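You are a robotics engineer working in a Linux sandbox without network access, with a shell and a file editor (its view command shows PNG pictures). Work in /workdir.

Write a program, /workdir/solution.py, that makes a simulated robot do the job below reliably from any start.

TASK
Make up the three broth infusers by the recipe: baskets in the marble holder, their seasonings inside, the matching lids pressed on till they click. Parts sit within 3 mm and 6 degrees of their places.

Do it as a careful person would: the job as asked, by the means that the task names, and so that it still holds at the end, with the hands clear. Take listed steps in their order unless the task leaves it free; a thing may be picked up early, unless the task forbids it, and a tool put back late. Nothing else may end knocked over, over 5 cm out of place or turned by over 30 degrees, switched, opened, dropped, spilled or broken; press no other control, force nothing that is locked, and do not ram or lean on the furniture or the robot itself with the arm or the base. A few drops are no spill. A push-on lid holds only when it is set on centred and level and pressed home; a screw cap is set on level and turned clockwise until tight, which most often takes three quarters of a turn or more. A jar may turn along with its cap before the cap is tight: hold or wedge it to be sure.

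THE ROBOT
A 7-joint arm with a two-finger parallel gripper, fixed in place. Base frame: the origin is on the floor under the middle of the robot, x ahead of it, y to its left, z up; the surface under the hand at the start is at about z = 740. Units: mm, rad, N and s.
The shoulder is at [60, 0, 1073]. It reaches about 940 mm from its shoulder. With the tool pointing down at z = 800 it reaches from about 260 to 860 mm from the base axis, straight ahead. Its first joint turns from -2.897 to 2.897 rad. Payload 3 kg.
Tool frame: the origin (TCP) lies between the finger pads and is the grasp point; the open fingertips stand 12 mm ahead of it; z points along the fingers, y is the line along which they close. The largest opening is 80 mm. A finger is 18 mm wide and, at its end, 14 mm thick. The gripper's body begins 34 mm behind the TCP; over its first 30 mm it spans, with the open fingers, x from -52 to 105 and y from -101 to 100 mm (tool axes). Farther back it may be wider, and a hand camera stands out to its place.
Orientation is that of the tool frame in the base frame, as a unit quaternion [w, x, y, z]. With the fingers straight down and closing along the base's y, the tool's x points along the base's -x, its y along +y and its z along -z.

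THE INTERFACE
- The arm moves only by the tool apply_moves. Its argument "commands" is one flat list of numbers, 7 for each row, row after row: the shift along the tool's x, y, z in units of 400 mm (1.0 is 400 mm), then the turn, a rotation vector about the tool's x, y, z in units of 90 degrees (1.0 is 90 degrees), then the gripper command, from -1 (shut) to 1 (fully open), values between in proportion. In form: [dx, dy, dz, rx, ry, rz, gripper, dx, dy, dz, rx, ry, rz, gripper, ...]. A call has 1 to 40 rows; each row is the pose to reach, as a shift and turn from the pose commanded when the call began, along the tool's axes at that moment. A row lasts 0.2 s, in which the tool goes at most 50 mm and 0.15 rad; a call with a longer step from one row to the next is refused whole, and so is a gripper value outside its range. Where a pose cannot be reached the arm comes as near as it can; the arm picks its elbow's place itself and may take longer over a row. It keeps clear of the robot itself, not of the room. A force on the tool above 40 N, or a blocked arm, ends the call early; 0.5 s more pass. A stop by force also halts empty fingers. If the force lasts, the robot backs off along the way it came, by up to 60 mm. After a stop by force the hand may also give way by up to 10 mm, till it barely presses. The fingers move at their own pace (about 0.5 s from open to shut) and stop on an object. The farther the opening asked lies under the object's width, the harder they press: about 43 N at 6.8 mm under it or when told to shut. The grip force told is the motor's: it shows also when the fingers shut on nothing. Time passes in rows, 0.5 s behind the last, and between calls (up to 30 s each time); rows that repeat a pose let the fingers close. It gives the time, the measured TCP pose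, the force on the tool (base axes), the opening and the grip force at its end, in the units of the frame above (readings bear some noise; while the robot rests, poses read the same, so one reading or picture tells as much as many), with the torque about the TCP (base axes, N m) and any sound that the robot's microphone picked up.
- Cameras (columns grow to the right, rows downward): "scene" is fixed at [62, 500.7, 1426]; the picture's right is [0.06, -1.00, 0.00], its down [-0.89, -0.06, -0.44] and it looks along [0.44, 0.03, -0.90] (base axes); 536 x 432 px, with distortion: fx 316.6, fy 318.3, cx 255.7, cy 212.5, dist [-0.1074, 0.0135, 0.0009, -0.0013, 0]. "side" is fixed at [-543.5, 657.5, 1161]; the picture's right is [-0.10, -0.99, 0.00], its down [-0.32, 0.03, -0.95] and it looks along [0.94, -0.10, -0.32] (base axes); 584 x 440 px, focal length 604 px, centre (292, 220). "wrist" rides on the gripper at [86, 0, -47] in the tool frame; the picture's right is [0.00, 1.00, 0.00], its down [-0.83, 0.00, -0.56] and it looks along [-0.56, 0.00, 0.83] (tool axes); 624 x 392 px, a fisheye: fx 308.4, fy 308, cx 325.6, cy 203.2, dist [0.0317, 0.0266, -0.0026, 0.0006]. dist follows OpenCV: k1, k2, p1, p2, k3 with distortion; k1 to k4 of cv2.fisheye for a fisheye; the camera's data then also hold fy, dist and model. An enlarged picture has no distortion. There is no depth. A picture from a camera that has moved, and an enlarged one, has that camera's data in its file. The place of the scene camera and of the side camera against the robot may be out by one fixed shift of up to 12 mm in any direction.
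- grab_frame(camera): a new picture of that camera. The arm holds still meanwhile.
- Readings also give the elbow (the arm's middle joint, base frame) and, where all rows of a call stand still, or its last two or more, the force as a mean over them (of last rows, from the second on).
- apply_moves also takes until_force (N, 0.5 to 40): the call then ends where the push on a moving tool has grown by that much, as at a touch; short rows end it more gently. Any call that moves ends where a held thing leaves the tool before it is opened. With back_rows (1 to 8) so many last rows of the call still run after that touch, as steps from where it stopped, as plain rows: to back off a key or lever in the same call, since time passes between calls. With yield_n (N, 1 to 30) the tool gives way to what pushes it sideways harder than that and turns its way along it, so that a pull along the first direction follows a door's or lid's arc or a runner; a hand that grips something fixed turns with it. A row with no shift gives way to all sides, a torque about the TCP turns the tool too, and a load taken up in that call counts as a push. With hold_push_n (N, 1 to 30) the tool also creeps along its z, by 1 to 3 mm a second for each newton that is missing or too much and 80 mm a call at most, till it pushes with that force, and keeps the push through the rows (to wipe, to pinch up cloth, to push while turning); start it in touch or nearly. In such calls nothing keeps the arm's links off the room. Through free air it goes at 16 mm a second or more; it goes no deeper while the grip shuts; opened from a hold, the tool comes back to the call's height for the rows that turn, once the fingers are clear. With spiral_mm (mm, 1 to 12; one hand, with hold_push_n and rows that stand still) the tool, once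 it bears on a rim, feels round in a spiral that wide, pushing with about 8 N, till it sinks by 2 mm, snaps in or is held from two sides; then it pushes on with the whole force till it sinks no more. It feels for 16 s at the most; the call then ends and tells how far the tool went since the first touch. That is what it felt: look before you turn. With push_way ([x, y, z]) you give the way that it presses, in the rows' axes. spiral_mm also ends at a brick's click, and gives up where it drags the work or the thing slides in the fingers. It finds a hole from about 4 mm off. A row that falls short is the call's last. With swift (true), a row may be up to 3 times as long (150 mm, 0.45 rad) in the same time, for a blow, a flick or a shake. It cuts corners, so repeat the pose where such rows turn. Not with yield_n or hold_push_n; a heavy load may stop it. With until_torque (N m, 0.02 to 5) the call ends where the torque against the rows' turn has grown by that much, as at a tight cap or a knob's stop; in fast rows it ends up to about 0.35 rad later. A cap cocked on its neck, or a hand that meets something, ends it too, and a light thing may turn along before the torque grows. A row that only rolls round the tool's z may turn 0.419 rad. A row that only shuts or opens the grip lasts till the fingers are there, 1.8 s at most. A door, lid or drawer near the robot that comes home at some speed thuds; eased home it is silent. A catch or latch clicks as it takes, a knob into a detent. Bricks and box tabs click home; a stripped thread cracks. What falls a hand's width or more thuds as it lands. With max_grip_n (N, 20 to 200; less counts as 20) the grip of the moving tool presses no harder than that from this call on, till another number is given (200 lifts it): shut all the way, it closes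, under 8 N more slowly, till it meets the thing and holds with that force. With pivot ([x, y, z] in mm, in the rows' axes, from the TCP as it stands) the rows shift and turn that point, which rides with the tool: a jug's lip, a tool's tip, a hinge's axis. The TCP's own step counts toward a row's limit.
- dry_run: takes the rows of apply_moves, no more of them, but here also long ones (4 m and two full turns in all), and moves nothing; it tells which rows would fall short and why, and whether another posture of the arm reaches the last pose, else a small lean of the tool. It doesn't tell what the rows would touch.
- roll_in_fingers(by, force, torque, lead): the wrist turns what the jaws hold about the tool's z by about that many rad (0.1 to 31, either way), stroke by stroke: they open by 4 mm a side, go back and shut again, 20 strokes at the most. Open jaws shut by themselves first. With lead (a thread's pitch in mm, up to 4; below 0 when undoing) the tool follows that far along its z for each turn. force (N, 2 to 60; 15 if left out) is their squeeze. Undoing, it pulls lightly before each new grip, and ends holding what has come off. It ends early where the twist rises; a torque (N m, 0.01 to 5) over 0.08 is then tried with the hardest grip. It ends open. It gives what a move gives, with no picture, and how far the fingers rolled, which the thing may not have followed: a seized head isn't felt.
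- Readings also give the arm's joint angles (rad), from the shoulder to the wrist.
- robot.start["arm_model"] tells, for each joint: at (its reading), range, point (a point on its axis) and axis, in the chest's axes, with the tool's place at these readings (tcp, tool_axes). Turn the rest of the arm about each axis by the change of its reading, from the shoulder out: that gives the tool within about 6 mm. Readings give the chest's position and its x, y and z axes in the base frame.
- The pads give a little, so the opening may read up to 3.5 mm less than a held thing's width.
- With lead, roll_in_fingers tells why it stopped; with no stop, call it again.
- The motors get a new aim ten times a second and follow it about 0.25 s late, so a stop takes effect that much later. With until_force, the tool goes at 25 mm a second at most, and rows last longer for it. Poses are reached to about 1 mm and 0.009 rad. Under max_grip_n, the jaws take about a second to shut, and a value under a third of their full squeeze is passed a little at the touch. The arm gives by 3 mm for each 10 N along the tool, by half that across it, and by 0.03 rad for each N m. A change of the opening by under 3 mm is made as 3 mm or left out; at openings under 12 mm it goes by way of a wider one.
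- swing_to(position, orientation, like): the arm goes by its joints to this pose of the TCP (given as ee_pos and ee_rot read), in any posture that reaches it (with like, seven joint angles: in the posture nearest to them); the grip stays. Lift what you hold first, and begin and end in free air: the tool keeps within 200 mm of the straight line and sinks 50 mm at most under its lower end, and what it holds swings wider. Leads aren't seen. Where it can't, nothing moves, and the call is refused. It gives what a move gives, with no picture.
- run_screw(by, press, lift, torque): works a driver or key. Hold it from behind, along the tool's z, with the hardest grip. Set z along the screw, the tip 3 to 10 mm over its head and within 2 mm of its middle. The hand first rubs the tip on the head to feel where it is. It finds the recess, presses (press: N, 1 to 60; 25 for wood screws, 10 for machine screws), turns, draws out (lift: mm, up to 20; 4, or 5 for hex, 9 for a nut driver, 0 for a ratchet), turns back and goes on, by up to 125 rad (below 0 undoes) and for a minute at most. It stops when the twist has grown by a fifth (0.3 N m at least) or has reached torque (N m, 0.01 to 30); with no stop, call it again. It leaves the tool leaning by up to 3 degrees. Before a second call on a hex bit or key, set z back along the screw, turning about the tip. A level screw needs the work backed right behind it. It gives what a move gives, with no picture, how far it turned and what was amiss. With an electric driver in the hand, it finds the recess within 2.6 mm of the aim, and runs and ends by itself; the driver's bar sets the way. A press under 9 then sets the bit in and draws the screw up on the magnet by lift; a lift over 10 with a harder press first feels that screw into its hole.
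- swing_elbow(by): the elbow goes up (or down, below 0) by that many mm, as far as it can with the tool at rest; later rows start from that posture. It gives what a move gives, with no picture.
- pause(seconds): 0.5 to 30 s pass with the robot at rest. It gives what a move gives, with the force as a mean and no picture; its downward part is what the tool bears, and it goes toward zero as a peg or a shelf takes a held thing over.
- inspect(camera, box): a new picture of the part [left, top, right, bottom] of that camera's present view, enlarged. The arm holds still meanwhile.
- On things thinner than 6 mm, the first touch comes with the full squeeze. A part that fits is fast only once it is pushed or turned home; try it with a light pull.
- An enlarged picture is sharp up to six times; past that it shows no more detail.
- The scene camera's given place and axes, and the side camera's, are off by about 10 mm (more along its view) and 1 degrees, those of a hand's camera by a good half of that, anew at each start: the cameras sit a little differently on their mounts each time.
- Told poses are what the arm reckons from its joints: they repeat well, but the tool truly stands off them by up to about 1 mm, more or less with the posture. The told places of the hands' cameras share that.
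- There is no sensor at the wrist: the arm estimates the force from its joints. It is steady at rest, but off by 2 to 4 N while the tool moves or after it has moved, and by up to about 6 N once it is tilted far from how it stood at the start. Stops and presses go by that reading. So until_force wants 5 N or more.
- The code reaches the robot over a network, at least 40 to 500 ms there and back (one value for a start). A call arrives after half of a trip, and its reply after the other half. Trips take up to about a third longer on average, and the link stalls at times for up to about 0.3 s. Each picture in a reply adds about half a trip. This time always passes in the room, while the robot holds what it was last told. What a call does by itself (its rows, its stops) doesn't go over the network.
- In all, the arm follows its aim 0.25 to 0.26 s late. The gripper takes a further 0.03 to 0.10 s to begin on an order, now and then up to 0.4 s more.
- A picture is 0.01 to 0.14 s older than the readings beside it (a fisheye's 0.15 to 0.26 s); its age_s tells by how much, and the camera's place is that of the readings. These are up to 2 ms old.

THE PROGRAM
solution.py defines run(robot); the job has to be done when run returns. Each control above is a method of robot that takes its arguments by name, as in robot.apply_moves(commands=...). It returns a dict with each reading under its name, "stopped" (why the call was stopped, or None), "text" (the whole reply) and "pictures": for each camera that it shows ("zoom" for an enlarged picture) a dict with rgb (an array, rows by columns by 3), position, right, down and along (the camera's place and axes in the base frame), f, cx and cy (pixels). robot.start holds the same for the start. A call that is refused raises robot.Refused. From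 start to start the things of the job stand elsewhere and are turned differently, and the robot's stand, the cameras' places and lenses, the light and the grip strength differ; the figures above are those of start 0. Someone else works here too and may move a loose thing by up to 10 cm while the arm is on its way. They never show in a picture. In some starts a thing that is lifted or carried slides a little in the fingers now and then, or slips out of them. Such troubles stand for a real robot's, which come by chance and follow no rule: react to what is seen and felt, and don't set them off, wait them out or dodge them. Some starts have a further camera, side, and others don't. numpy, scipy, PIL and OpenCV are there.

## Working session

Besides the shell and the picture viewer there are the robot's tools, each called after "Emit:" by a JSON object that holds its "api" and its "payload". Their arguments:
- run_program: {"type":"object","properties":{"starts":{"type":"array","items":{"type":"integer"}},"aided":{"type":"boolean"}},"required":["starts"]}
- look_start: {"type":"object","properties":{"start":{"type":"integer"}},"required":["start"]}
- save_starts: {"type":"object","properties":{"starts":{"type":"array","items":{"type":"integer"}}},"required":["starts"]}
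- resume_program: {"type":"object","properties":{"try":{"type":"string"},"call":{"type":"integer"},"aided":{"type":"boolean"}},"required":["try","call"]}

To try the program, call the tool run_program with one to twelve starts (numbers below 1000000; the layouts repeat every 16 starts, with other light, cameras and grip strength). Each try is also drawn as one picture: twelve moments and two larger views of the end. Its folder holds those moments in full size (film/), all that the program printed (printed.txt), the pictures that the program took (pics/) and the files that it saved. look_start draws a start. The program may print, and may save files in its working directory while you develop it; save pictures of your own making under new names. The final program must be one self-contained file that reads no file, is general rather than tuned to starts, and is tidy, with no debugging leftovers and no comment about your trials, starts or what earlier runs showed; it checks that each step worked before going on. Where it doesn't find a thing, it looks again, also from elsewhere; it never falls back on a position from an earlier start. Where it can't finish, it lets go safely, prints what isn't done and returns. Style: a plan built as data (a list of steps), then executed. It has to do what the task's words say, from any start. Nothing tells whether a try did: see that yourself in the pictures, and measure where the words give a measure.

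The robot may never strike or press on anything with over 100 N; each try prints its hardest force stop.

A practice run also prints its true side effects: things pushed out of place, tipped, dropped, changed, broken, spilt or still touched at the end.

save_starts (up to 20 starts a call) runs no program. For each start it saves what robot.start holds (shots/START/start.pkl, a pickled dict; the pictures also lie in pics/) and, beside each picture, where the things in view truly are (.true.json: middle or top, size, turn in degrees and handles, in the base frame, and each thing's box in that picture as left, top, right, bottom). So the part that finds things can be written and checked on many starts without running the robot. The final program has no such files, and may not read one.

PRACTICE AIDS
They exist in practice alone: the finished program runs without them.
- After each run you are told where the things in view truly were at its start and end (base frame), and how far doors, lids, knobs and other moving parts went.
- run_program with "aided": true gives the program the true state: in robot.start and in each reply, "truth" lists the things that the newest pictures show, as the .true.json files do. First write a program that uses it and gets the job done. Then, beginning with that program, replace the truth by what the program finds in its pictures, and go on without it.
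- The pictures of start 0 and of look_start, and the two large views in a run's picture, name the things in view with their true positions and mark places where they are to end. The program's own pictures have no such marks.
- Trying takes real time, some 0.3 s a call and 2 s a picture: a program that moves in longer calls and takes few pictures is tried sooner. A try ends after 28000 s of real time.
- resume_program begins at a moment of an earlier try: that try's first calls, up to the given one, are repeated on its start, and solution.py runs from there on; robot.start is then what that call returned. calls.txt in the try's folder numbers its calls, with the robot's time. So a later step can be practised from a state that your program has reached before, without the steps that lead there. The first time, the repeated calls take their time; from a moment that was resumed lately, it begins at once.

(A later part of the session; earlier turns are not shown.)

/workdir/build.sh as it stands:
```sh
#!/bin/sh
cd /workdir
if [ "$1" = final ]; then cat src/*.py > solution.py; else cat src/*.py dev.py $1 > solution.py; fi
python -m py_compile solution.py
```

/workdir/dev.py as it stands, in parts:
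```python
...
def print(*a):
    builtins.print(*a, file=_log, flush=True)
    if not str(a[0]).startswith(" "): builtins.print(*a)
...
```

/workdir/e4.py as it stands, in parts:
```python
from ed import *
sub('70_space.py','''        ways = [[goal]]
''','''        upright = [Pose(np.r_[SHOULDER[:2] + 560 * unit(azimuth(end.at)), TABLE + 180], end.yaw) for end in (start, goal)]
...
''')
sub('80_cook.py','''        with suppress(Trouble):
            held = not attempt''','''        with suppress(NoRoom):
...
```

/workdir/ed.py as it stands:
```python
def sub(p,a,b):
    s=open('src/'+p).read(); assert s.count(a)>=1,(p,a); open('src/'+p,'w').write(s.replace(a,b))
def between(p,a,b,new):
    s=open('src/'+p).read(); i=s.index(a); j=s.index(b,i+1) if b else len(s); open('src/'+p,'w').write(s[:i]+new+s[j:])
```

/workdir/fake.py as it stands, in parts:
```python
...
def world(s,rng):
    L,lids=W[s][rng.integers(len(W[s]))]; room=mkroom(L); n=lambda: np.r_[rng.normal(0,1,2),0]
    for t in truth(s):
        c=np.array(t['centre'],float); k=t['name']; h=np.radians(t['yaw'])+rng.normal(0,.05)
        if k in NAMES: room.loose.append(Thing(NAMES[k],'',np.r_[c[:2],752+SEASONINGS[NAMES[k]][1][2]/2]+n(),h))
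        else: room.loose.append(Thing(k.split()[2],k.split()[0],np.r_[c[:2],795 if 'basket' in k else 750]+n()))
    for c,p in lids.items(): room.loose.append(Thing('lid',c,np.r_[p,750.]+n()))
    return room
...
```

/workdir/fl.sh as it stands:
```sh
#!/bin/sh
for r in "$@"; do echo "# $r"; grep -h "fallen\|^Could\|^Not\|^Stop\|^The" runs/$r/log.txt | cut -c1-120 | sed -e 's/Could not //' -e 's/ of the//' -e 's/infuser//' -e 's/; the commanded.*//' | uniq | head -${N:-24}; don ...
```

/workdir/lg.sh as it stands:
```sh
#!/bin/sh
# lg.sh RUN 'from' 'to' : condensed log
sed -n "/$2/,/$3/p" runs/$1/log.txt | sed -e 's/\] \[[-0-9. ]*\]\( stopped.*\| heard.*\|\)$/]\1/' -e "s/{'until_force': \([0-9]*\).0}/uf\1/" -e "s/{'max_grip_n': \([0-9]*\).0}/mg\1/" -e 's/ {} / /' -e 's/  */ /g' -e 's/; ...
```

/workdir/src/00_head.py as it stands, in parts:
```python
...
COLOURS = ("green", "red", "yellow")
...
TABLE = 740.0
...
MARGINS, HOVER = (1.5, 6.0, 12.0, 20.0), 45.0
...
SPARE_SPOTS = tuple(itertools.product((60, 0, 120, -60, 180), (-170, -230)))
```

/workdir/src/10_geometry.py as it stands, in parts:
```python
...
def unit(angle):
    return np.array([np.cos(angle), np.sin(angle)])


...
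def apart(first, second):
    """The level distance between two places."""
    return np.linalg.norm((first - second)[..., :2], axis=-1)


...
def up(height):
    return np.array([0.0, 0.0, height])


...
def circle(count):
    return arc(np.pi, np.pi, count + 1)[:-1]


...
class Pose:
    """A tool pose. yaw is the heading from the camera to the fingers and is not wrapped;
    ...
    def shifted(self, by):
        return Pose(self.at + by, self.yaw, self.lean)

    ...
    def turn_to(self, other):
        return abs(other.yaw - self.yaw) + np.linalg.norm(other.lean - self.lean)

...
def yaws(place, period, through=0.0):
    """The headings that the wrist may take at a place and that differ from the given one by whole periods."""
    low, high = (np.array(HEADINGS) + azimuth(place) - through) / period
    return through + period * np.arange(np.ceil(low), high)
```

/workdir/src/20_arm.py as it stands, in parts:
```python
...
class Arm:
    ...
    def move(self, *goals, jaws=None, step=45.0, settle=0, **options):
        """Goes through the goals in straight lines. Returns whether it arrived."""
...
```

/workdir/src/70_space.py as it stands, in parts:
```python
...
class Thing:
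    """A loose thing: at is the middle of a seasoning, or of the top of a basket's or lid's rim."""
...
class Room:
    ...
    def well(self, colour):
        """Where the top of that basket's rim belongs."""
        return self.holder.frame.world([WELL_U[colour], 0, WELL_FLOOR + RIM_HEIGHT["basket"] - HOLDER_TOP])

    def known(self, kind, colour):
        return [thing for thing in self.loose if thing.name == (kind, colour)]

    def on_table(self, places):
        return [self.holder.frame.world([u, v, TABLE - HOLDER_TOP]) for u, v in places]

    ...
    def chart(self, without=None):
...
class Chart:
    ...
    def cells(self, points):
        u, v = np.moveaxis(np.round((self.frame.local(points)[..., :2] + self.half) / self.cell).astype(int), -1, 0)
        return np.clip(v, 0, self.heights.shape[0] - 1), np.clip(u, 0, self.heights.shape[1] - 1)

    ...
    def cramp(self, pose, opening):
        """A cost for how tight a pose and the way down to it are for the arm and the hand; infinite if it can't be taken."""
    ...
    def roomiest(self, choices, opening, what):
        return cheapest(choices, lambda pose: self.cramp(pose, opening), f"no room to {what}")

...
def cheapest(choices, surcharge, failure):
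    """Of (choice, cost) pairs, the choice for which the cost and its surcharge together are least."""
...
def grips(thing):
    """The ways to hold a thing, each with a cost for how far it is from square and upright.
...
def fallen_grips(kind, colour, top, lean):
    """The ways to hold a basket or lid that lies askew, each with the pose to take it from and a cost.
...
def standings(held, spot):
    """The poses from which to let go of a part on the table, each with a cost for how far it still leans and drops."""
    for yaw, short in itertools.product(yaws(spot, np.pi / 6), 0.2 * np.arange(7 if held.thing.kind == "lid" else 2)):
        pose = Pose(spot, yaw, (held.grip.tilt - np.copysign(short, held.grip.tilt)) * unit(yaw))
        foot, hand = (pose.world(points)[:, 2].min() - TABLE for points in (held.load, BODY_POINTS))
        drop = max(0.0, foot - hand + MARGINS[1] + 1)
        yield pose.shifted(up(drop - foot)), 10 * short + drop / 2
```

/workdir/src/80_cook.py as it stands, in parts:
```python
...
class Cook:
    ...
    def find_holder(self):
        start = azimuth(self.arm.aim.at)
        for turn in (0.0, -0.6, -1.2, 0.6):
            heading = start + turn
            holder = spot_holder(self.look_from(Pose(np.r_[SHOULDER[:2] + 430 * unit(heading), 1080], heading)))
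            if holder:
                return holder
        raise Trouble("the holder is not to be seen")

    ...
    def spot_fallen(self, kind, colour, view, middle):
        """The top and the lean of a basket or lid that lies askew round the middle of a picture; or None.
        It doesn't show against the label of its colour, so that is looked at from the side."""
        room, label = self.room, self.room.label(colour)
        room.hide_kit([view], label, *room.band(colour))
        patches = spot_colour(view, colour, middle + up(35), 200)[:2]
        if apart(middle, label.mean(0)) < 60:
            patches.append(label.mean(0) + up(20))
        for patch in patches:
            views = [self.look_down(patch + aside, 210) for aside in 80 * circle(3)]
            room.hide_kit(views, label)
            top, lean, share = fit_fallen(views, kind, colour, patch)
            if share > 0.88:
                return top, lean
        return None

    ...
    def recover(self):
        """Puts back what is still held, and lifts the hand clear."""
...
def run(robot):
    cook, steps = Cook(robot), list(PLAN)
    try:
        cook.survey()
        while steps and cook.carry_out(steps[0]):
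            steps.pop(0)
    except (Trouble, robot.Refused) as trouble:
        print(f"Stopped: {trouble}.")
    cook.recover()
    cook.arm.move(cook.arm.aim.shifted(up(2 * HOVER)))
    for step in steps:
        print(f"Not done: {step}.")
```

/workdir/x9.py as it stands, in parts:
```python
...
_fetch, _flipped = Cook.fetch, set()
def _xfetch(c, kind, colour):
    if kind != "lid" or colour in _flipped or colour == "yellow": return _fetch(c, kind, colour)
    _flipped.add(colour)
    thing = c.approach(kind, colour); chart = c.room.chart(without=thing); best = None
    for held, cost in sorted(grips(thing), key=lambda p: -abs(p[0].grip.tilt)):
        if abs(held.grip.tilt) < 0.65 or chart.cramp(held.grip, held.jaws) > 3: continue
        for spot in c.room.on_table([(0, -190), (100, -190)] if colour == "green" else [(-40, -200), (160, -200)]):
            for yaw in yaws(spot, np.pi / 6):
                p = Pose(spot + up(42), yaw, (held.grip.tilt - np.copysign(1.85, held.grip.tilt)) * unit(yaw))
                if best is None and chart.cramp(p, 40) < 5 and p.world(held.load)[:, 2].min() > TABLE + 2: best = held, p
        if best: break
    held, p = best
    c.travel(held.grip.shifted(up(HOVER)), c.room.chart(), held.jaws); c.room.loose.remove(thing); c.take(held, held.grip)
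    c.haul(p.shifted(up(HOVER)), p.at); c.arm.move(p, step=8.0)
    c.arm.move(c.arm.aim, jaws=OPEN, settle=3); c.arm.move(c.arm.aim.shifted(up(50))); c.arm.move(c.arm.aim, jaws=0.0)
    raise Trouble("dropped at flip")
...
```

```bash
cd /workdir && cat > t57.py <<'EOF'
from fake import *
rng=np.random.default_rng(0)
for s in (4,2):
    room=world(s,rng); room.loose=[t for t in room.loose if t.kind=='lid']
    for c in COLOURS: room.baskets[c]=Thing('basket',c,room.well(c))
    th=room.known('lid','green')[0]; chart=room.chart(without=th)
    T=sorted({round(h.grip.tilt,1) for h,c in grips(th) if chart.cramp(h.grip,h.jaws)<5}); print('grip tilts',T[0],T[-1])
    spot=room.on_table([(0,-190)])[0]
    for z in (35,50):
        T=[t for t in 0.1*np.arange(-16,17) if any(chart.cramp(Pose(spot+up(z),y,t*unit(y)),40)<5 for y in yaws(spot,np.pi/6))]; print(z,'release tilts',round(T[0],1),round(T[-1],1))
    for slant in (2.4,3.1):
        out=[]
        for a in np.arange(0,6.2,0.8):
            lean=slant*unit(a); top=np.r_[spot[:2],760.]
            try:
                held,pose=cheapest(fallen_grips('lid','green',top,lean),lambda w: chart.cramp(w[1],w[0].jaws),'nogrip')
                spots=[p for p in room.on_table(SPARE_SPOTS) if (chart.layers[-1][chart.cells(p+30*circle(12))]<TABLE+25).all()]
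                down=chart.roomiest([(o,c+apart(p,top)/100+0.25*o.turn_to(pose)) for p in spots for o,c in standings(held,p)],held.jaws,'stand')
                out.append(f"t{pose.tilt:.1f} g{held.grip.tilt:.1f} d{down.tilt:.1f} z{down.at[2]:.0f}")
            except Trouble as t: out.append(str(t))
        print(slant,out)
EOF
python t57.py
```

```text
grip tilts -0.9 0.5
35 release tilts -1.1 0.6
50 release tilts -1.3 0.7
2.4 ['t-0.6 g1.8 d0.6 z773', 't-0.7 g1.7 d0.5 z773', 't-0.8 g1.6 d0.6 z771', 't-0.8 g1.6 d0.6 z771', 't0.3 g-2.1 d-0.9 z772', 't0.0 g-2.4 d-1.2 z780', 't0.0 g-2.4 d-1.2 z780', 't-0.3 g2.1 d0.9 z804']
3.1 ['t-0.7 g2.4 d1.2 z836', 't-0.7 g2.4 d1.2 z836', 't-0.8 g2.3 d1.1 z826', 't-0.8 g2.3 d1.1 z826', 't0.3 g-2.8 d-1.6 z815', 't0.0 g-3.1 d-1.9 z888', 't0.0 g-3.1 d-1.9 z888', 't0.3 g-2.8 d-1.6 z815']
grip tilts -0.9 0.5
35 release tilts -1.1 0.6
50 release tilts -1.1 0.7
2.4 ['t-0.7 g1.7 d0.5 z773', 't-0.8 g1.6 d0.6 z771', 't-0.7 g1.7 d0.5 z773', 't-0.1 g-2.5 d-1.3 z786', 't0.1 g2.5 d1.3 z844', 't-0.1 g-2.5 d-1.3 z786', 't-0.3 g2.1 d0.9 z804', 't-0.6 g1.8 d0.6 z772']
3.1 ['t-0.7 g2.4 d1.2 z836', 't-0.8 g2.3 d1.1 z826', 't-0.7 g2.4 d1.2 z836', 't-0.1 g-3.2 d-2.0 z910', 't-0.1 g-3.2 d-2.0 z910', 't-0.1 g-3.2 d-2.0 z910', 't-0.3 g2.8 d1.6 z865', 't-0.6 g2.5 d1.3 z844']
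```

```bash
cd /workdir && python - <<'EOF'
s=open('x9.py').read()
s=s.replace("abs(held.grip.tilt) < 0.65 or chart.cramp(held.grip, held.jaws) > 3","not 0.45 < held.grip.tilt < 0.55 or chart.cramp(held.grip, held.jaws) > 9")
s=s.replace("spot + up(42)","spot + up(50)").replace("1.85","1.75").replace("chart.cramp(p, 40) < 5","chart.cramp(p, 40) < 9")
s=s.replace("    held, p = best\n","    if best is None: print('no flip'); return _fetch(c, kind, colour)\n    held, p = best\n")
s=s.replace(' or colour == "yellow"','').replace("[(0, -190), (100, -190)] if colour == \"green\" else [(-40, -200), (160, -200)]","[(0, -190), (60, -190), (-40, -200)]")
open('x9.py','w').write(s)
EOF
./build.sh x9.py
```

```text
(no output)
```

Emit:
{"api": "run_program", "payload": {"starts": [4,3]}}

```text
start 4: the program ran to its end; ended at 635 s after 314 calls; force stops 0; side effects: none; picture: runs/064_start4/film.png
truly, at the start (base frame, mm): yellow infuser basket middle [586.0, 431.0, 767.0], turned -38.0 degrees; bouillon cube middle [240.0, 855.0, 759.0], turned -73.0 degrees; ginger chunk middle [225.0, 772.0, 760.0], turned -60.0 degrees; lime chunk middle [211.0, 688.0, 761.0], turned -47.0 degrees; spring onion chunk middle [93.0, 752.0, 760.0], turned -34.0 degrees; red infuser basket middle [638.0, 498.0, 767.0], turned -32.0 degrees; bouillon cube middle [275.0, 806.0, 759.0], turned -71.0 degrees; small peeled clove middle [142.0, 786.0, 760.0], turned -58.0 degrees; lemongrass chunk middle [162.0, 654.0, 759.0], turned -45.0 degrees; red cherry pepper middle [260.0, 723.0, 760.0], turned -32.0 degrees; green infuser basket middle [448.0, 330.0, 767.0], turned -23.0 degrees; bouillon cube middle [309.0, 757.0, 759.0], turned -69.0 degrees;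 carrot chunk middle [176.0, 737.0, 759.0], turned -56.0 degrees; mushroom cap middle [127.0, 703.0, 760.0], turned -43.0 degrees; small shallot middle [191.0, 821.0, 760.0], turned -80.0 degrees; yellow infuser lid middle [764.0, 447.0, 755.0], turned -31.0 degrees
truly, at the end (base frame, mm): yellow infuser basket middle [371.0, 657.0, 777.0], turned -38.0 degrees; bouillon cube middle [240.0, 855.0, 759.0], turned -73.0 degrees; ginger chunk middle [225.0, 772.0, 760.0], turned -60.0 degrees; lime chunk middle [211.0, 688.0, 761.0], turned -47.0 degrees; spring onion chunk middle [93.0, 752.0, 760.0], turned -34.0 degrees; red infuser basket middle [436.0, 592.0, 777.0], turned -34.0 degrees; bouillon cube middle [275.0, 806.0, 759.0], turned -71.0 degrees; small peeled clove middle [142.0, 786.0, 760.0], turned -58.0 degrees; lemongrass chunk middle [162.0, 654.0, 759.0], turned -45.0 degrees; red cherry pepper middle [260.0, 723.0, 760.0], turned -32.0 degrees; green infuser basket middle [501.0, 526.0, 777.0], turned -23.0 degrees; bouillon cube middle [309.0, 757.0, 759.0], turned -69.0 degrees; carrot chunk middle [176.0, 737.0, 759.0], turned -56.0 degrees; mushroom cap middle [127.0, 703.0, 760.0], turned -43.0 degrees; small shallot middle [191.0, 821.0, 760.0], turned -80.0 degrees; yellow infuser lid middle [371.0, 657.0, 813.0], turned 178.0 degrees
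Could not press the lid of the green infuser: dropped at flip.
Could not press the lid of the red infuser: dropped at flip.
Could not press the lid of the yellow infuser: dropped at flip.
Could not press the lid of the yellow infuser: the lid is not to be seen.

start 3: the program ran to its end; ended at 391 s after 212 calls; force stops 0; side effects: none; picture: runs/064_start3/film.png
truly, at the start (base frame, mm): yellow infuser basket middle [578.0, 454.0, 767.0], turned -47.0 degrees; bouillon cube middle [221.0, 836.0, 759.0], turned -69.0 degrees; ginger chunk middle [212.0, 752.0, 760.0], turned -56.0 degrees; lime chunk middle [203.0, 667.0, 761.0], turned -43.0 degrees; spring onion chunk middle [81.0, 723.0, 760.0], turned -30.0 degrees; red infuser basket middle [654.0, 502.0, 767.0], turned -58.0 degrees; bouillon cube middle [259.0, 789.0, 759.0], turned -67.0 degrees; small peeled clove middle [128.0, 761.0, 760.0], turned -54.0 degrees; lemongrass chunk middle [156.0, 630.0, 759.0], turned -41.0 degrees; red cherry pepper middle [249.0, 704.0, 760.0], turned -28.0 degrees; green infuser basket middle [410.0, 317.0, 767.0], turned -21.0 degrees; bouillon cube middle [296.0, 742.0, 759.0], turned -65.0 degrees; carrot chunk middle [165.0, 714.0, 759.0], turned -52.0 degrees; mushroom cap middle [118.0, 676.0, 760.0], turned -39.0 degrees; small shallot middle [174.0, 798.0, 760.0], turned -76.0 degrees; yellow infuser lid middle [756.0, 463.0, 755.0], turned -26.0 degrees
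truly, at the end (base frame, mm): yellow infuser basket middle [371.0, 657.0, 777.0], turned -45.0 degrees; bouillon cube middle [221.0, 836.0, 759.0], turned -69.0 degrees; ginger chunk middle [212.0, 752.0, 760.0], turned -56.0 degrees; lime chunk middle [203.0, 667.0, 761.0], turned -43.0 degrees; spring onion chunk middle [81.0, 723.0, 760.0], turned -30.0 degrees; red infuser basket middle [436.0, 592.0, 777.0], turned -58.0 degrees; bouillon cube middle [259.0, 789.0, 759.0], turned -67.0 degrees; small peeled clove middle [128.0, 761.0, 760.0], turned -54.0 degrees; lemongrass chunk middle [156.0, 630.0, 759.0], turned -41.0 degrees; red cherry pepper middle [249.0, 704.0, 760.0], turned -28.0 degrees; green infuser basket middle [501.0, 526.0, 777.0], turned -37.0 degrees; bouillon cube middle [296.0, 742.0, 759.0], turned -65.0 degrees; carrot chunk middle [165.0, 714.0, 759.0], turned -52.0 degrees; mushroom cap middle [118.0, 676.0, 760.0], turned -39.0 degrees; small shallot middle [174.0, 798.0, 760.0], turned -76.0 degrees; yellow infuser lid middle [371.0, 657.0, 813.0], turned 112.0 degrees
Could not press the lid of the green infuser: dropped at flip.
Could not press the lid of the red infuser: dropped at flip.
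Could not press the lid of the red infuser: it is not in the fingers.
Could not press the lid of the yellow infuser: dropped at flip.
Could not press the lid of the yellow infuser: it is not in the fingers.
```

```bash
cd /workdir && ./build.sh; N=30 ./fl.sh 064_start4 064_start3; grep -n "heard" runs/064_start*/log.txt | sed -e 's/\].*heard/ heard/' | cut -c1-120 | head -20
```

```text
# 064_start4
press the lid green : dropped at flip.
press the lid red : dropped at flip.
   fallen [276.1 421.2 769.1] [-0.7   1.43] 0.92
press the lid yellow : dropped at flip.
   fallen [293.7 472.3 758.8] [-3.02 -0.34] 0.88
   fallen [293.8 472.2 759.5] [ 2.65 -1.69] 0.87
   fallen [178.  738.2 740.1] [-1.46  0.  ] 0.42
   fallen [294.2 472.1 758.8] [-2.99  0.55] 0.85
   fallen [294.4 472.1 759.2] [-1.57  2.72] 0.88
   fallen [293.9 472.3 759. ] [-2.96 -0.95] 0.88
   fallen [179.7 738.5 740. ] [-1.49  0.16] 0.43
   fallen [ 65.8 957.6 829.1] [-1.06  1.57] 0.65
   fallen [186.  736.7 759.7] [-1.81  0.  ] 0.55
   fallen [  33.5 1001.4  826.1] [-0.28 -0.38] 0.72
   fallen [186.3 736.7 759.8] [-1.84 -0.  ] 0.56
press the lid yellow : the lid is not to be seen.
   fallen [294.  472.2 758.4] [-3.02 -0.18] 0.87
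   fallen [293.8 472.  759.2] [-1.7   2.64] 0.88
# 064_start3
press the lid green : dropped at flip.
press the lid red : dropped at flip.
   fallen [291.8 425.6 769.2] [-0.78  1.41] 0.93
press the lid red : it is not in the fingers.
press the lid yellow : dropped at flip.
   fallen [314.1 437.5 769.3] [-0.8   1.37] 0.96
press the lid yellow : it is not in the fingers.
runs/064_start3/log.txt:125:  100 t196 2 {'pressing': True} j0 [502.2 525.1 822.9 heard: snap
runs/064_start3/log.txt:185:  149 t281 2 {'pressing': True} j0 [436.7 590.4 822.9 heard: snap
runs/064_start3/log.txt:253:  206 t383 5 {} j0 [371.9 655.4 824.3 heard: snap
runs/064_start4/log.txt:125:  99 t191 2 {'pressing': True} j0 [501.2 526.  823.1 heard: snap
runs/064_start4/log.txt:182:  147 t278 2 {'pressing': True} j0 [435.1 592.4 822.9 heard: snap
runs/064_start4/log.txt:378:  307 t626 2 {'pressing': True} j0 [369.5 657.5 822.  heard: snap
```

```bash
cd /workdir && grep -H "fallen" runs/05[7-9]_*/log.txt runs/06*/log.txt | awk '{print $NF}' | sort -n | uniq -c | tr '\n' ';' | tr -s ' '; echo; grep -H "fallen" runs/05[7-9]_*/log.txt runs/06[0-3]*/log.txt | awk '$NF>0.6 && $NF<0.9' | cut -c6-100; ./lg.sh 064_start4 'fallen .293.8 472.  759.2' 'heard' 22; ./lg.sh 064_start3 'fallen .291.8' 'not in the' 14
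```

```text
 3 0.38; 4 0.39; 1 0.42; 2 0.43; 1 0.46; 7 0.47; 1 0.55; 1 0.56; 1 0.65; 1 0.72; 1 0.85; 2 0.87; 4 0.88; 1 0.92; 2 0.93; 1 0.95; 3 0.96; 4 0.97; 7 0.98; 7 0.99;
 fallen [293.8 472. 759.2] [-1.7 2.64] 0.88
 283 t580 9 j76 [292.8 473.2 854.7] err [-0.1 -0.3 0.1] y1.03 l0.60 o75.9 g0 [-1. -1. 2.]
 284 t585 21 {'until_force': 8.0, 'max_grip_n': 40.0} j76 [292.5 473.4 765.3] err [-0.4 -0.1 0.7] y1.02 l0.60 o75.9 g0 [-2. 1. -0.]
 285 t587 1 j0 [292.5 473.4 765.4] err [0. 0. 0.1] y1.02 l0.60 o57.8 g39 [-2. 1. -1.]
 286 t588 4 j0 [293.2 473.2 809.6] err [ 0.3 -0.3 -0. ] y1.04 l0.60 o57.8 g39 [-1. 0. -2.]
 287 t592 18 j0 [274.5 510. 884.3] err [ 0.4 0.6 -0.1] y1.87 l1.18 o57.8 g39 [-2. -2. 0.]
 288 t594 5 j0 [272.5 513. 892.8] err [ 0.6 -0.4 0.1] y1.96 l1.34 o57.8 g39 [-2. -2. -1.]
 289 t597 12 uf8 j0 [271.5 513.4 847.7] err [-0.4 -0. 0. ] y1.96 l1.35 o57.8 g39 [ 0. -3. 2.]
 290 t598 2 j71 [271.6 513.4 847.7] err [0.1 0. 0. ] y1.96 l1.35 o71.0 g0 [ 0. -3. 2.]
 291 t600 3 j71 [270.6 513.1 892.4] err [-1. -0.3 -0.3] y1.96 l1.35 o71.0 g0 [-1. -2. 1.]
 292 t603 13 j33 [274.2 513.2 809.3] err [0. 0.1 0.1] y1.97 l0.00 o32.9 g0 [-1. 1. -0.]
 293 look 89
 notice + yellowlid@326,513,750/0.0 | - yellowlid@274,513,750/0.0 | = | x
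 294 t606 11 j80 [284.7 537.7 849.4] err [ 1. 0.8 -0.2] y1.44 l0.55 o79.9 g0 [-0. -1. -1.]
 295 look 90
 notice + | - | = yellowlid@325,512,750/0.0 | x
 296 t609 9 j33 [325.1 511.3 809.7] err [-0.3 -0.8 0.5] y1.79 l0.00 o32.9 g0 [-3. -0. 1.]
 297 t612 12 {'until_force': 8.0, 'max_grip_n': 40.0} j33 [325.6 512.3 764.1] err [ 0.2 0.2 -0.1] y1.79 l0.01 o32.9 g0 [-2. -1. 1.]
 298 t613 1 j0 [325.5 512.2 764. ] err [-0.1 -0.1 -0.1] y1.79 l0.01 o17.0 g39 [-2. -1. 1.]
 299 t615 4 j0 [325.3 511.8 809.1] err [-0.1 -0.3 -0.1] y1.79 l0.01 o17.0 g39 [-2. 0. -0.]
 300 t618 10 j0 [298.9 656.5 867.9] err [-0.5 -0.3 0.7] y1.66 l0.01 o17.0 g39 [-3. 0. -0.]
 301 look 91
 fallen [291.8 425.6 769.2] [-0.78 1.41] 0.93
 128 t246 5 j33 [284.1 439.7 860.5] err [ 0.1 -0.1 -0.1] y0.97 l0.80 o33.0 g0 [-1. 0. 0.]
 129 t251 20 {'until_force': 8.0, 'max_grip_n': 40.0} j33 [283.8 439.9 770.9] err [-0.2 0.1 0.3] y0.98 l0.80 o33.0 g0 [-0. -0. -0.]
 130 t252 1 j0 [283.8 439.9 771. ] err [0. 0. 0.1] y0.98 l0.80 o0.0 g26 [-0. -0. -0.]
Could not press the lid of the red infuser: it is not in the fingers.
```

```bash
cd /workdir && cat > e6.py <<'EOF'
from ed import *
sub('80_cook.py','if share > 0.88:','if share > 0.8:')
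sub('70_space.py','''        yield pose.shifted(up(drop - foot)), 10 * short + drop / 2
''','''        if drop < 80:
            yield pose.shifted(up(drop - foot)), 10 * short + drop / 2
''')
sub('80_cook.py','for turn in (0.0, -0.6, -1.2, 0.6):','for turn in (0.0, -0.6, -1.2, -1.8, 0.6, 1.2):')
EOF
python e6.py; sed -n '1,59p' src/30_view.py; cat src/40_fit.py src/45_holder.py src/55_room.py src/60_seasonings.py
```

```text
# ---------------------------------------------------------------- pictures

class View:
    """A picture of the hand camera. mount corrects the told camera pose (mm, then 1/300 rad)."""

    def __init__(self, picture, mount):
        self.picture = picture
        self.rgb = picture["rgb"].astype(np.float32)
        self.lens = np.array([[picture["f"], 0, picture["cx"]], [0, picture["fy"], picture["cy"]], [0, 0, 1]])
        left, _, right = np.linalg.svd(np.stack([picture["right"], picture["down"], picture["along"]], 1))
        self.told_axes, self.told_at = left @ right, np.array(picture["position"], float)
        self.correct(mount)

    def correct(self, mount):
        self.axes = self.told_axes @ rotation(mount[3:] / 300)
        self.at = self.told_at + self.told_axes @ mount[:3]

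    def project(self, points):
        seen = (points - self.at) @ self.axes
        off = np.hypot(seen[..., 0], seen[..., 1]) + 1e-9
        angle = np.minimum(np.arctan2(off, seen[..., 2]), 1.5)
        scale = angle * np.polyval([*self.picture["dist"][::-1], 1], angle ** 2) / off
        return seen[..., :2] * scale[..., None] * self.lens.diagonal()[:2] + self.lens[:2, 2]

    def rays(self, pixels):
        flat = cv2.fisheye.undistortPoints(np.array(pixels, float)[:, None], self.lens, np.array(self.picture["dist"]))
        rays = np.c_[flat[:, 0], np.ones(len(flat))] @ self.axes.T
        return rays / np.linalg.norm(rays, axis=1, keepdims=True)

    def level(self, point, z):
        """Where the line of sight through the point has the height z."""
        return self.at + (point - self.at) * (z - self.at[2]) / (point[..., 2:] - self.at[2])

    def hide(self, points):
        """Blanks out the part of the picture that the points span."""
        hull = cv2.convexHull(np.round(self.project(points)).astype(np.int32))
        mask = cv2.fillConvexPoly(np.zeros(self.rgb.shape[:2], np.uint8), hull, 1)
        self.rgb[cv2.dilate(mask, disc(3)) > 0] = np.nan

    def sample(self, pixels):
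        """Colours at a 2-d array of pixels; NaN where there is no picture."""
        pixels = np.clip(pixels, -1e4, 1e4).astype(np.float32)
        return cv2.remap(self.rgb, pixels[..., 0], pixels[..., 1], cv2.INTER_LINEAR, borderValue=(np.nan,) * 3)

    def colours(self, places):
        return self.sample(self.project(places))

    def plan(self, middle, reach, cell):
        """The picture laid out on a level square round the middle: the cells' places and colours."""
        places = Frame(middle).grid((reach, reach), cell)
        return places, self.colours(places)


def tint(rgb, colour):
    """About 1 on plastic of that colour, in light or shade, and 0 or less elsewhere."""
    r, g, b = np.moveaxis(rgb, -1, 0)
    if colour == "red":
        lead = 2.2 * (r - g - np.abs(g - b))
    elif colour == "yellow":
# ---------------------------------------------------------------- fitting outlines

@dataclass
class Outline:
    """Points on the edge of a coloured patch, with the directions out of the patch and along its edge."""
    points: np.ndarray
    outward: np.ndarray
    along: np.ndarray
    colour: str


@dataclass
class Trace:
    """Where an outline lies in a picture: edge pixels, their normals, which of them were seen and how many could be."""
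    view: View
    pixels: np.ndarray
    normals: np.ndarray
    seen: np.ndarray
    in_view: int

    @classmethod
    def near(cls, view, outline, reach):
        pixels = view.project(outline.points)
        normals = (view.project(outline.points + 0.1 * outline.along) - pixels)[:, ::-1] * [1, -1]
        side = np.sign(((view.project(outline.points + 0.1 * outline.outward) - pixels) * normals).sum(1))
        normals *= (side / (np.linalg.norm(normals, axis=1) + 1e-9))[:, None]
        steps = np.arange(-reach - 2, reach + 2.01, 0.5)
        profile = tint(view.sample(pixels[:, None] + normals[:, None] * steps[:, None]), outline.colour)
        fading, fall = (np.nan_to_num(-gaussian_filter1d(np.clip(profile, 0, most), 2.0, axis=1, order=1, mode="nearest"))
                        for most in (0.45, 1.6))
        inside = steps[fading.argmax(1), None] - steps
        peak = np.clip((fall * (np.abs(inside - 1) <= 1.5)).argmax(1), 1, len(steps) - 2)
        before, at, after = (fall[np.arange(len(peak)), peak + k] for k in (-1, 0, 1))
        offset = steps[peak] + 0.25 * np.clip((before - after) / (before - 2 * at + after - 1e-9), -2, 2)
        return cls(view, pixels + normals * offset[:, None], normals, fading.max(1) > 0.03, np.isfinite(profile).all(1).sum())

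    def misses(self, outline):
        """How many pixels the outline lies outside the edge."""
        return ((self.view.project(outline.points) - self.pixels) * self.normals).sum(1)[self.seen]


def softened(misses):
    """Misses for a least squares fit in which those well over 1 count little."""
    return np.sign(misses) * np.sqrt(np.log1p(misses ** 2))


def fit(view, model, guess, play, reaches):
    """Fits model(values) -> outlines to a picture, searching ever nearer (in pixels). play is how far each
    guess may be off. Returns the values and the share of the outline in view that lies on an edge."""
    def misses(trial):
        return np.concatenate([trace.misses(outline) for trace, outline in zip(traces, model(guess + trial * play))])

    change = np.zeros(len(guess))
    for reach in reaches:
        traces = [Trace.near(view, outline, reach) for outline in model(guess + change * play)]
        if sum(trace.seen.sum() for trace in traces) < 12:
            return guess, 0.0
        change = least_squares(lambda trial: np.r_[softened(misses(trial) / max(1.0, reach / 4)), 2 * trial],
                               change, max_nfev=25).x
    possible = sum(max(trace.in_view, 0.6 * len(trace.seen)) for trace in traces)
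    return guess + change * play, min(1.0, (np.abs(misses(change)) < 2.0).sum() / possible)


# ---------------------------------------------------------------- the holder

def spot_holder(view):
    """The holder's rough frame: from a yellow patch, the way along which the labels' plain ends line up."""
    places, colours = view.plan(np.array([*view.at[:2], HOLDER_TOP]), 750, 3.0)
    ends = np.array([[[u + 92 + side * along, v, 0] for along in (28, 33, 38) for v in (-2, 5, 12)]
                     for u in WELL_U.values() for side in (-1, 1)])
    best, most = None, 0.45
    for blob in blobs(tint(colours, "yellow") > 0.4, 1800 / 9, 4200 / 9):
        tries = [(Frame(places[blob].mean(0), angle), scale)
                 for angle in np.radians(np.arange(0, 360)) for scale in (0.95, 0.975, 1.0, 1.025, 1.05)]
        seen = view.colours(np.array([frame.world(ends * scale).reshape(-1, 3) for frame, scale in tries]))
        seen = seen.reshape(len(tries), 3, 2, -1, 3)
        shares = np.stack([np.clip(tint(seen[:, k], colour), 0, 0.8).mean(-1) for k, colour in enumerate(WELL_U)], 1)
        scores = np.nan_to_num(shares.min((1, 2)) + shares.mean((1, 2))) / 2
        if scores.max() > most:
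            frame, scale = tries[scores.argmax()]
            best, most = Frame(frame.world([92 * scale, -LABEL_V, 0]), wrap(frame.angle)), scores.max()
    return best


def label_outlines(holder):
    outward = np.repeat([[1.0, 0, 0], [-1, 0, 0], [0, 1, 0], [0, -1, 0]], 14, axis=0)
    along = np.cross(up(1), outward)
    edge = (outward + np.tile(np.linspace(-0.9, 0.9, 14), 4)[:, None] * along) * LABEL_HALF
    turn = rotation(up(holder.angle)).T
    return [Outline(holder.world(edge + [u, LABEL_V, 0.3]), outward @ turn, along @ turn, colour)
            for colour, u in WELL_U.items()]


def fit_holder(view, rough, reaches):
    """The holder's frame in one picture."""
    values, _ = fit(view, lambda values: label_outlines(Frame(values[:3], values[3])),
                    np.r_[rough.origin, rough.angle], np.array([20.0, 20.0, 20.0, 0.2]), reaches)
    return Frame(values[:3], values[3])


def calibrate(views, frames):
    """The camera's mount and the holder's frame that explain all pictures at once, given its frame in each.
    The last three values are how far each colour bleeds over its edge."""
    traces = [[Trace.near(view, outline, 3) for outline in label_outlines(frame)] for view, frame in zip(views, frames)]

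    def cost(values, scale):
        outlines = label_outlines(Frame(values[:3], values[3] / 100))
        for view in views:
            view.correct(values[4:10])
        misses = [trace.misses(outline) + bleed for row in traces for trace, outline, bleed in zip(row, outlines, values[10:])]
        return np.r_[softened(np.concatenate(misses) / scale) * scale, 8 * (values[2] - HOLDER_TOP), values[4:] / 5]

    values = np.r_[frames[0].origin, frames[0].angle * 100, np.zeros(9)]
    for scale in (30.0, 1.0):
        values = least_squares(cost, values, args=(scale,), max_nfev=30).x
    return values[4:10], Frame(values[:3], values[3] / 100)


# ---------------------------------------------------------------- card, board and clutter

def stereo(first, second):
    """The places of the marks that two pictures have in common."""
    sift = cv2.SIFT_create(contrastThreshold=0.015)
    (marks, looks), (others, other_looks) = (
        sift.detectAndCompute(cv2.cvtColor(view.picture["rgb"], cv2.COLOR_RGB2GRAY), None) for view in (first, second))
    pairs = [best for best, next_best in cv2.BFMatcher().knnMatch(looks, other_looks, k=2)
             if best.distance < 0.8 * next_best.distance]
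    rays = first.rays([marks[pair.queryIdx].pt for pair in pairs])
    other_rays = second.rays([others[pair.trainIdx].pt for pair in pairs])
    across, base = np.cross(rays, other_rays), second.at - first.at
    size = np.linalg.norm(across, axis=1) + 1e-9
    depth = (np.cross(base, other_rays) * across).sum(1) / size ** 2
    return (first.at + depth[:, None] * rays)[(np.abs(across @ base) / size < 1.5) & (depth > 0)]


def on_card(u, rise):
    """Card frame places from the distance to the right and up the slope."""
    return np.stack([u, rise * np.sin(CARD_LEAN), rise * np.cos(CARD_LEAN)], -1)


def find_card(views, holder):
    """The ground under the recipe card, in the frame of its lower right corner; or None."""
    marks = holder.local(np.vstack([stereo(*pair) for pair in itertools.combinations(views, 2)]))
    u, v, z = (marks + up(HOLDER_TOP - TABLE)).T
    raised = (z > 40) & (z < 270) & (v > 40) & (v < 400) & (np.abs(u) < 450)
    if raised.sum() < 15:
        return None
    u, foot = u[raised], (v - z * np.tan(CARD_LEAN))[raised]
    line = least_squares(lambda ab: ab[0] + ab[1] * u - foot, [np.median(foot), 0.0], loss="cauchy", f_scale=3.0)
    if (np.abs(line.fun) < 4).sum() < 15:
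        return None
    frame = Frame(holder.world([0, line.x[0], TABLE - HOLDER_TOP]), holder.angle + np.arctan(line.x[1]))
    along = np.arange(-600.0, 500.0)
    places = frame.world(on_card(*np.meshgrid(along, np.arange(20.0, 160.0, 2))))
    light = np.concatenate([view.colours(places).min(-1) for view in views])
    paper = np.nanquantile(np.vstack([light, 0 * along]), 0.7, axis=0)
    window = np.r_[-np.ones(20), np.ones(20), np.zeros(int(CARD_WIDTH) - 40), np.ones(20), -np.ones(20)]
    right = along[np.correlate(paper, window).argmax() + len(window) - 20]
    return Slab(Frame(frame.world([right, 0, 0]), frame.angle), (-CARD_WIDTH, 0), (0, CARD_LENGTH * np.sin(CARD_LEAN)))


def find_board(view, white):
    """The top of the dark board, if all of it is in the picture; or None."""
    places, colours = view.plan(np.array([*view.at[:2], BOARD_TOP]), 400, 2.0)
    dark = (classify(cv2.GaussianBlur(colours, (0, 0), 0.8), white) == "board").astype(np.uint8)
    dark = cv2.morphologyEx(dark, cv2.MORPH_OPEN, disc(1))
    solid = cv2.morphologyEx(cv2.morphologyEx(dark, cv2.MORPH_CLOSE, disc(8)), cv2.MORPH_OPEN, disc(20))
    for blob in blobs(solid, 38000 / 4, 65000 / 4):
        middle, (width, length), degrees = cv2.minAreaRect(places[blob][:, :2].astype(np.float32))
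        if blob.sum() * 4 > 0.8 * width * length:
            frame = Frame(np.array([*middle, BOARD_TOP]), np.radians(degrees))
            return Slab(frame, (-width / 2, width / 2), (-length / 2, length / 2))
    return None


def find_clutter(views, white, middle, reach):
    """Places where something hides the table in one picture while none shows it bare.
    What is known has to be hidden in the pictures."""
    places = np.vstack([Frame(np.array([*middle[:2], TABLE + height])).grid((reach, reach), 3.0)
                        for height in np.linspace(0, CLUTTER_HEIGHT, 12)])
    covered, bare = [], []
    for view in views:
        colours = cv2.GaussianBlur(view.colours(places), (0, 0), 0.5)
        bare.append(np.isin(classify(colours, white), ("table", "shadow")))
        covered.append(~np.isnan(colours[..., 0]) & (apart(view.level(places, TABLE), middle) < reach))
    taken = np.any(covered, 0) & ~np.any(bare, 0)
    return places[cv2.morphologyEx(taken.astype(np.uint8), cv2.MORPH_OPEN, disc(2)) > 0]


# ---------------------------------------------------------------- seasonings

def surface(kind):
    """Points on a seasoning, about its middle."""
    shape, size, _ = SEASONINGS[kind]
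    points = np.array([[*(np.cos(rise) * way[:2]), np.sin(rise)]
                       for rise in np.linspace(-1.5, 1.5, 12) for way in circle(24) @ rotation(up(0.01))])
    for axes in ROUND_ABOUT[shape]:
        points[:, axes] /= np.linalg.norm(points[:, axes], axis=1, keepdims=True)
    return points * size / 2


def spot_seasonings(view, white, middle, reach):
    """(kind, place at the height of the middle) of all patches with a seasoning's shade and size."""
    places, colours = view.plan(middle, reach + 20, 1.0)
    names = classify(cv2.GaussianBlur(colours, (0, 0), 0.8), white)
    radius = np.hypot(*np.mgrid[-20:21, -20:21])
    core, ring = radius <= 7.5, (radius >= 15) & (radius <= 20)
    found = []
    for kind in SEASONINGS:
        score = cv2.filter2D((names == kind).astype(np.float32), -1, core / core.sum() - 1.5 * ring / ring.sum())
        found += [(kind, places[blob].mean(0)) for blob in blobs(score > 0.55, 3, 400)]
    return found


def silhouette(names, kind):
    """The cells (of 0.5 mm) that the seasoning in the middle covers, or None."""
    around, counts = np.unique(np.r_[names[0], names[-1], names[:, 0], names[:, -1]], return_counts=True)
    mask = ~np.isin(names, [*GROUNDS, *PALE, *around[counts > 60]]) | np.isin(names, PALE if kind in PALE else kind)
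    if kind not in PALE:
        mask = cv2.morphologyEx(mask.astype(np.uint8), cv2.MORPH_CLOSE, disc(4))
    mask = cv2.morphologyEx(mask.astype(np.uint8), cv2.MORPH_OPEN, disc(14 if kind in PALE else 6))
    return next((blob for blob in blobs(mask, 600, 3200) if blob[38:59, 38:59].mean() > 0.5), None)


def lettering(colours, white, blob):
    """The depth of the darkest stroke in a patch: it tells a label from a pale seasoning."""
    light = np.where(blob, cv2.GaussianBlur(np.nan_to_num(shades(colours, white)[..., 2]), (0, 0), 1.0), -3.0)
    return cv2.morphologyEx(light, cv2.MORPH_BLACKHAT, disc(12))[cv2.erode(blob.astype(np.uint8), disc(5)) > 0].max()


def fit_seasoning(view, white, kind, guess):
    """The middle and the heading that explain a seasoning's silhouette near the guess, and the misfit; or None."""
    places, colours = view.plan(guess, 24, 0.5)
    names = classify(cv2.GaussianBlur(colours, (0, 0), 1.0), white)
    blob = silhouette(names, kind)
    if blob is None or np.isnan(colours[cv2.dilate(blob.astype(np.uint8), disc(2)) > 0]).any():
        return None
    ways, sight = circle(24)[:, :2], guess - view.at
    extents = ((places[blob] - guess)[:, :2] @ ways.T).max(0)
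    basis, points, fits = np.c_[ways, np.ones(len(ways))], surface(kind), []
    for heading in np.radians(np.arange(0, 180, 3)):
        turned = points @ rotation(up(heading)).T
        shadow = turned[:, :2] - np.outer(turned[:, 2], sight[:2] / sight[2])
        values, squares = np.linalg.lstsq(basis, extents - (shadow @ ways.T).max(0), rcond=None)[:2]
        fits.append((np.sqrt(squares[0] / len(ways)), heading, *values))
    misfit, heading, dx, dy, growth = min(fits)
    misfit += abs(growth) / 2 + (12 * lettering(colours, white, blob) if kind in PALE else 3 * (names[blob] != kind).mean())
    return (guess + [dx, dy, 0], heading, misfit) if misfit < (3.0 if kind in PALE else 4.0) else None


def inside(view, white, top):
    """The shades, in cells of 1 mm, of what lies in the basket with that top."""
    middle = np.array([*top[:2], WELL_FLOOR + 14])
    places, colours = view.plan(middle, 45, 1.0)
    seen = shades(cv2.GaussianBlur(colours, (0, 0), 1.2), white)
    around = apart(places, middle) > 38
    return np.where(apart(places, middle)[..., None] < 25, seen - np.nanmedian(seen[around], 0), 0)


def changed_area(before, now):
    changed = (np.abs(now - before) > [0.15, 0.15, 0.2]).any(-1)
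    return cv2.morphologyEx(changed.astype(np.uint8), cv2.MORPH_OPEN, disc(2)).sum()
```

```bash
cd /workdir && cat > st.sh <<'EOF'
#!/bin/sh
# st.sh GLOB: margins of the checks
F=$(ls runs/$1/log.txt)
echo changed $(cat $F | awk '/ changed /&&!/stopped/{print $2}' | sort -n | sed -n '1,8p;$p')
echo held share $(cat $F | awk '/^   held/{print $NF}' | sort -n | head -8)
echo check share $(cat $F | awk '/^   check/{print $NF}' | sort -n | head -8)
echo check off $(cat $F | grep '^   check' | tr -d '[]' | awk '{printf "%.1f\n", sqrt($3*$3+$4*$4)}' | sort -rn | head -8) z $(cat $F | grep '^   check' | tr -d '[]' | awk '{print $5}' | sort -n | sed -n '1p;$p')
echo sink $(cat $F | grep '^   sink' | tr -d '[]' | awk '{print $5}' | sort -rn | head -8)
echo spirals $(cat $F | grep -c spiral) fz $(cat $F | grep pressing | sed -e 's/.* g[0-9]* \[//' -e 's/\].*//' | awk '{print $3+0}' | sort -rn | head -5)
echo stops; cat $F | grep "stopped" | grep -v "^Could" | sed -e 's/.*stopped in row [0-9]*//' | cut -c1-70 | sort | uniq -c
echo heard; cat $F | grep -o "heard.*" | cut -c1-40 | sort | uniq -c
EOF
chmod +x st.sh; ./st.sh '062_*'; cat > e7.py <<'EOF'
from ed import *
sub('80_cook.py','''    cook.recover()
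    cook.arm.move(cook.arm.aim.shifted(up(2 * HOVER)))
''','''    with suppress(Trouble, robot.Refused):
        cook.recover()
        cook.arm.move(cook.arm.aim.shifted(up(2 * HOVER)))
''')
EOF
python e7.py; ./build.sh
```

```text
changed 307 327 328 332 345 348 349 350 1124
held share 0.65 0.69 0.71 0.72 0.73 0.75 0.75 0.75
check share 0.0 0.85 0.85 0.87 0.87 0.87 0.88 0.88
check off 2.1 2.0 2.0 2.0 2.0 1.9 1.9 1.9 z -1.6 1.9
sink 3.1 2.6 2.6 2.5 2.4 2.4 2.4 2.4
spirals 20 fz 25 23 22 22 22
stops
     14 : it sank and bears again, or is held from two sides; the commanded po
     44 : the force on the tool changed by as much as was asked; the commanded
      3 : the held thing left the tool; the commanded pose is now the measured
heard
     35 heard: snap
```

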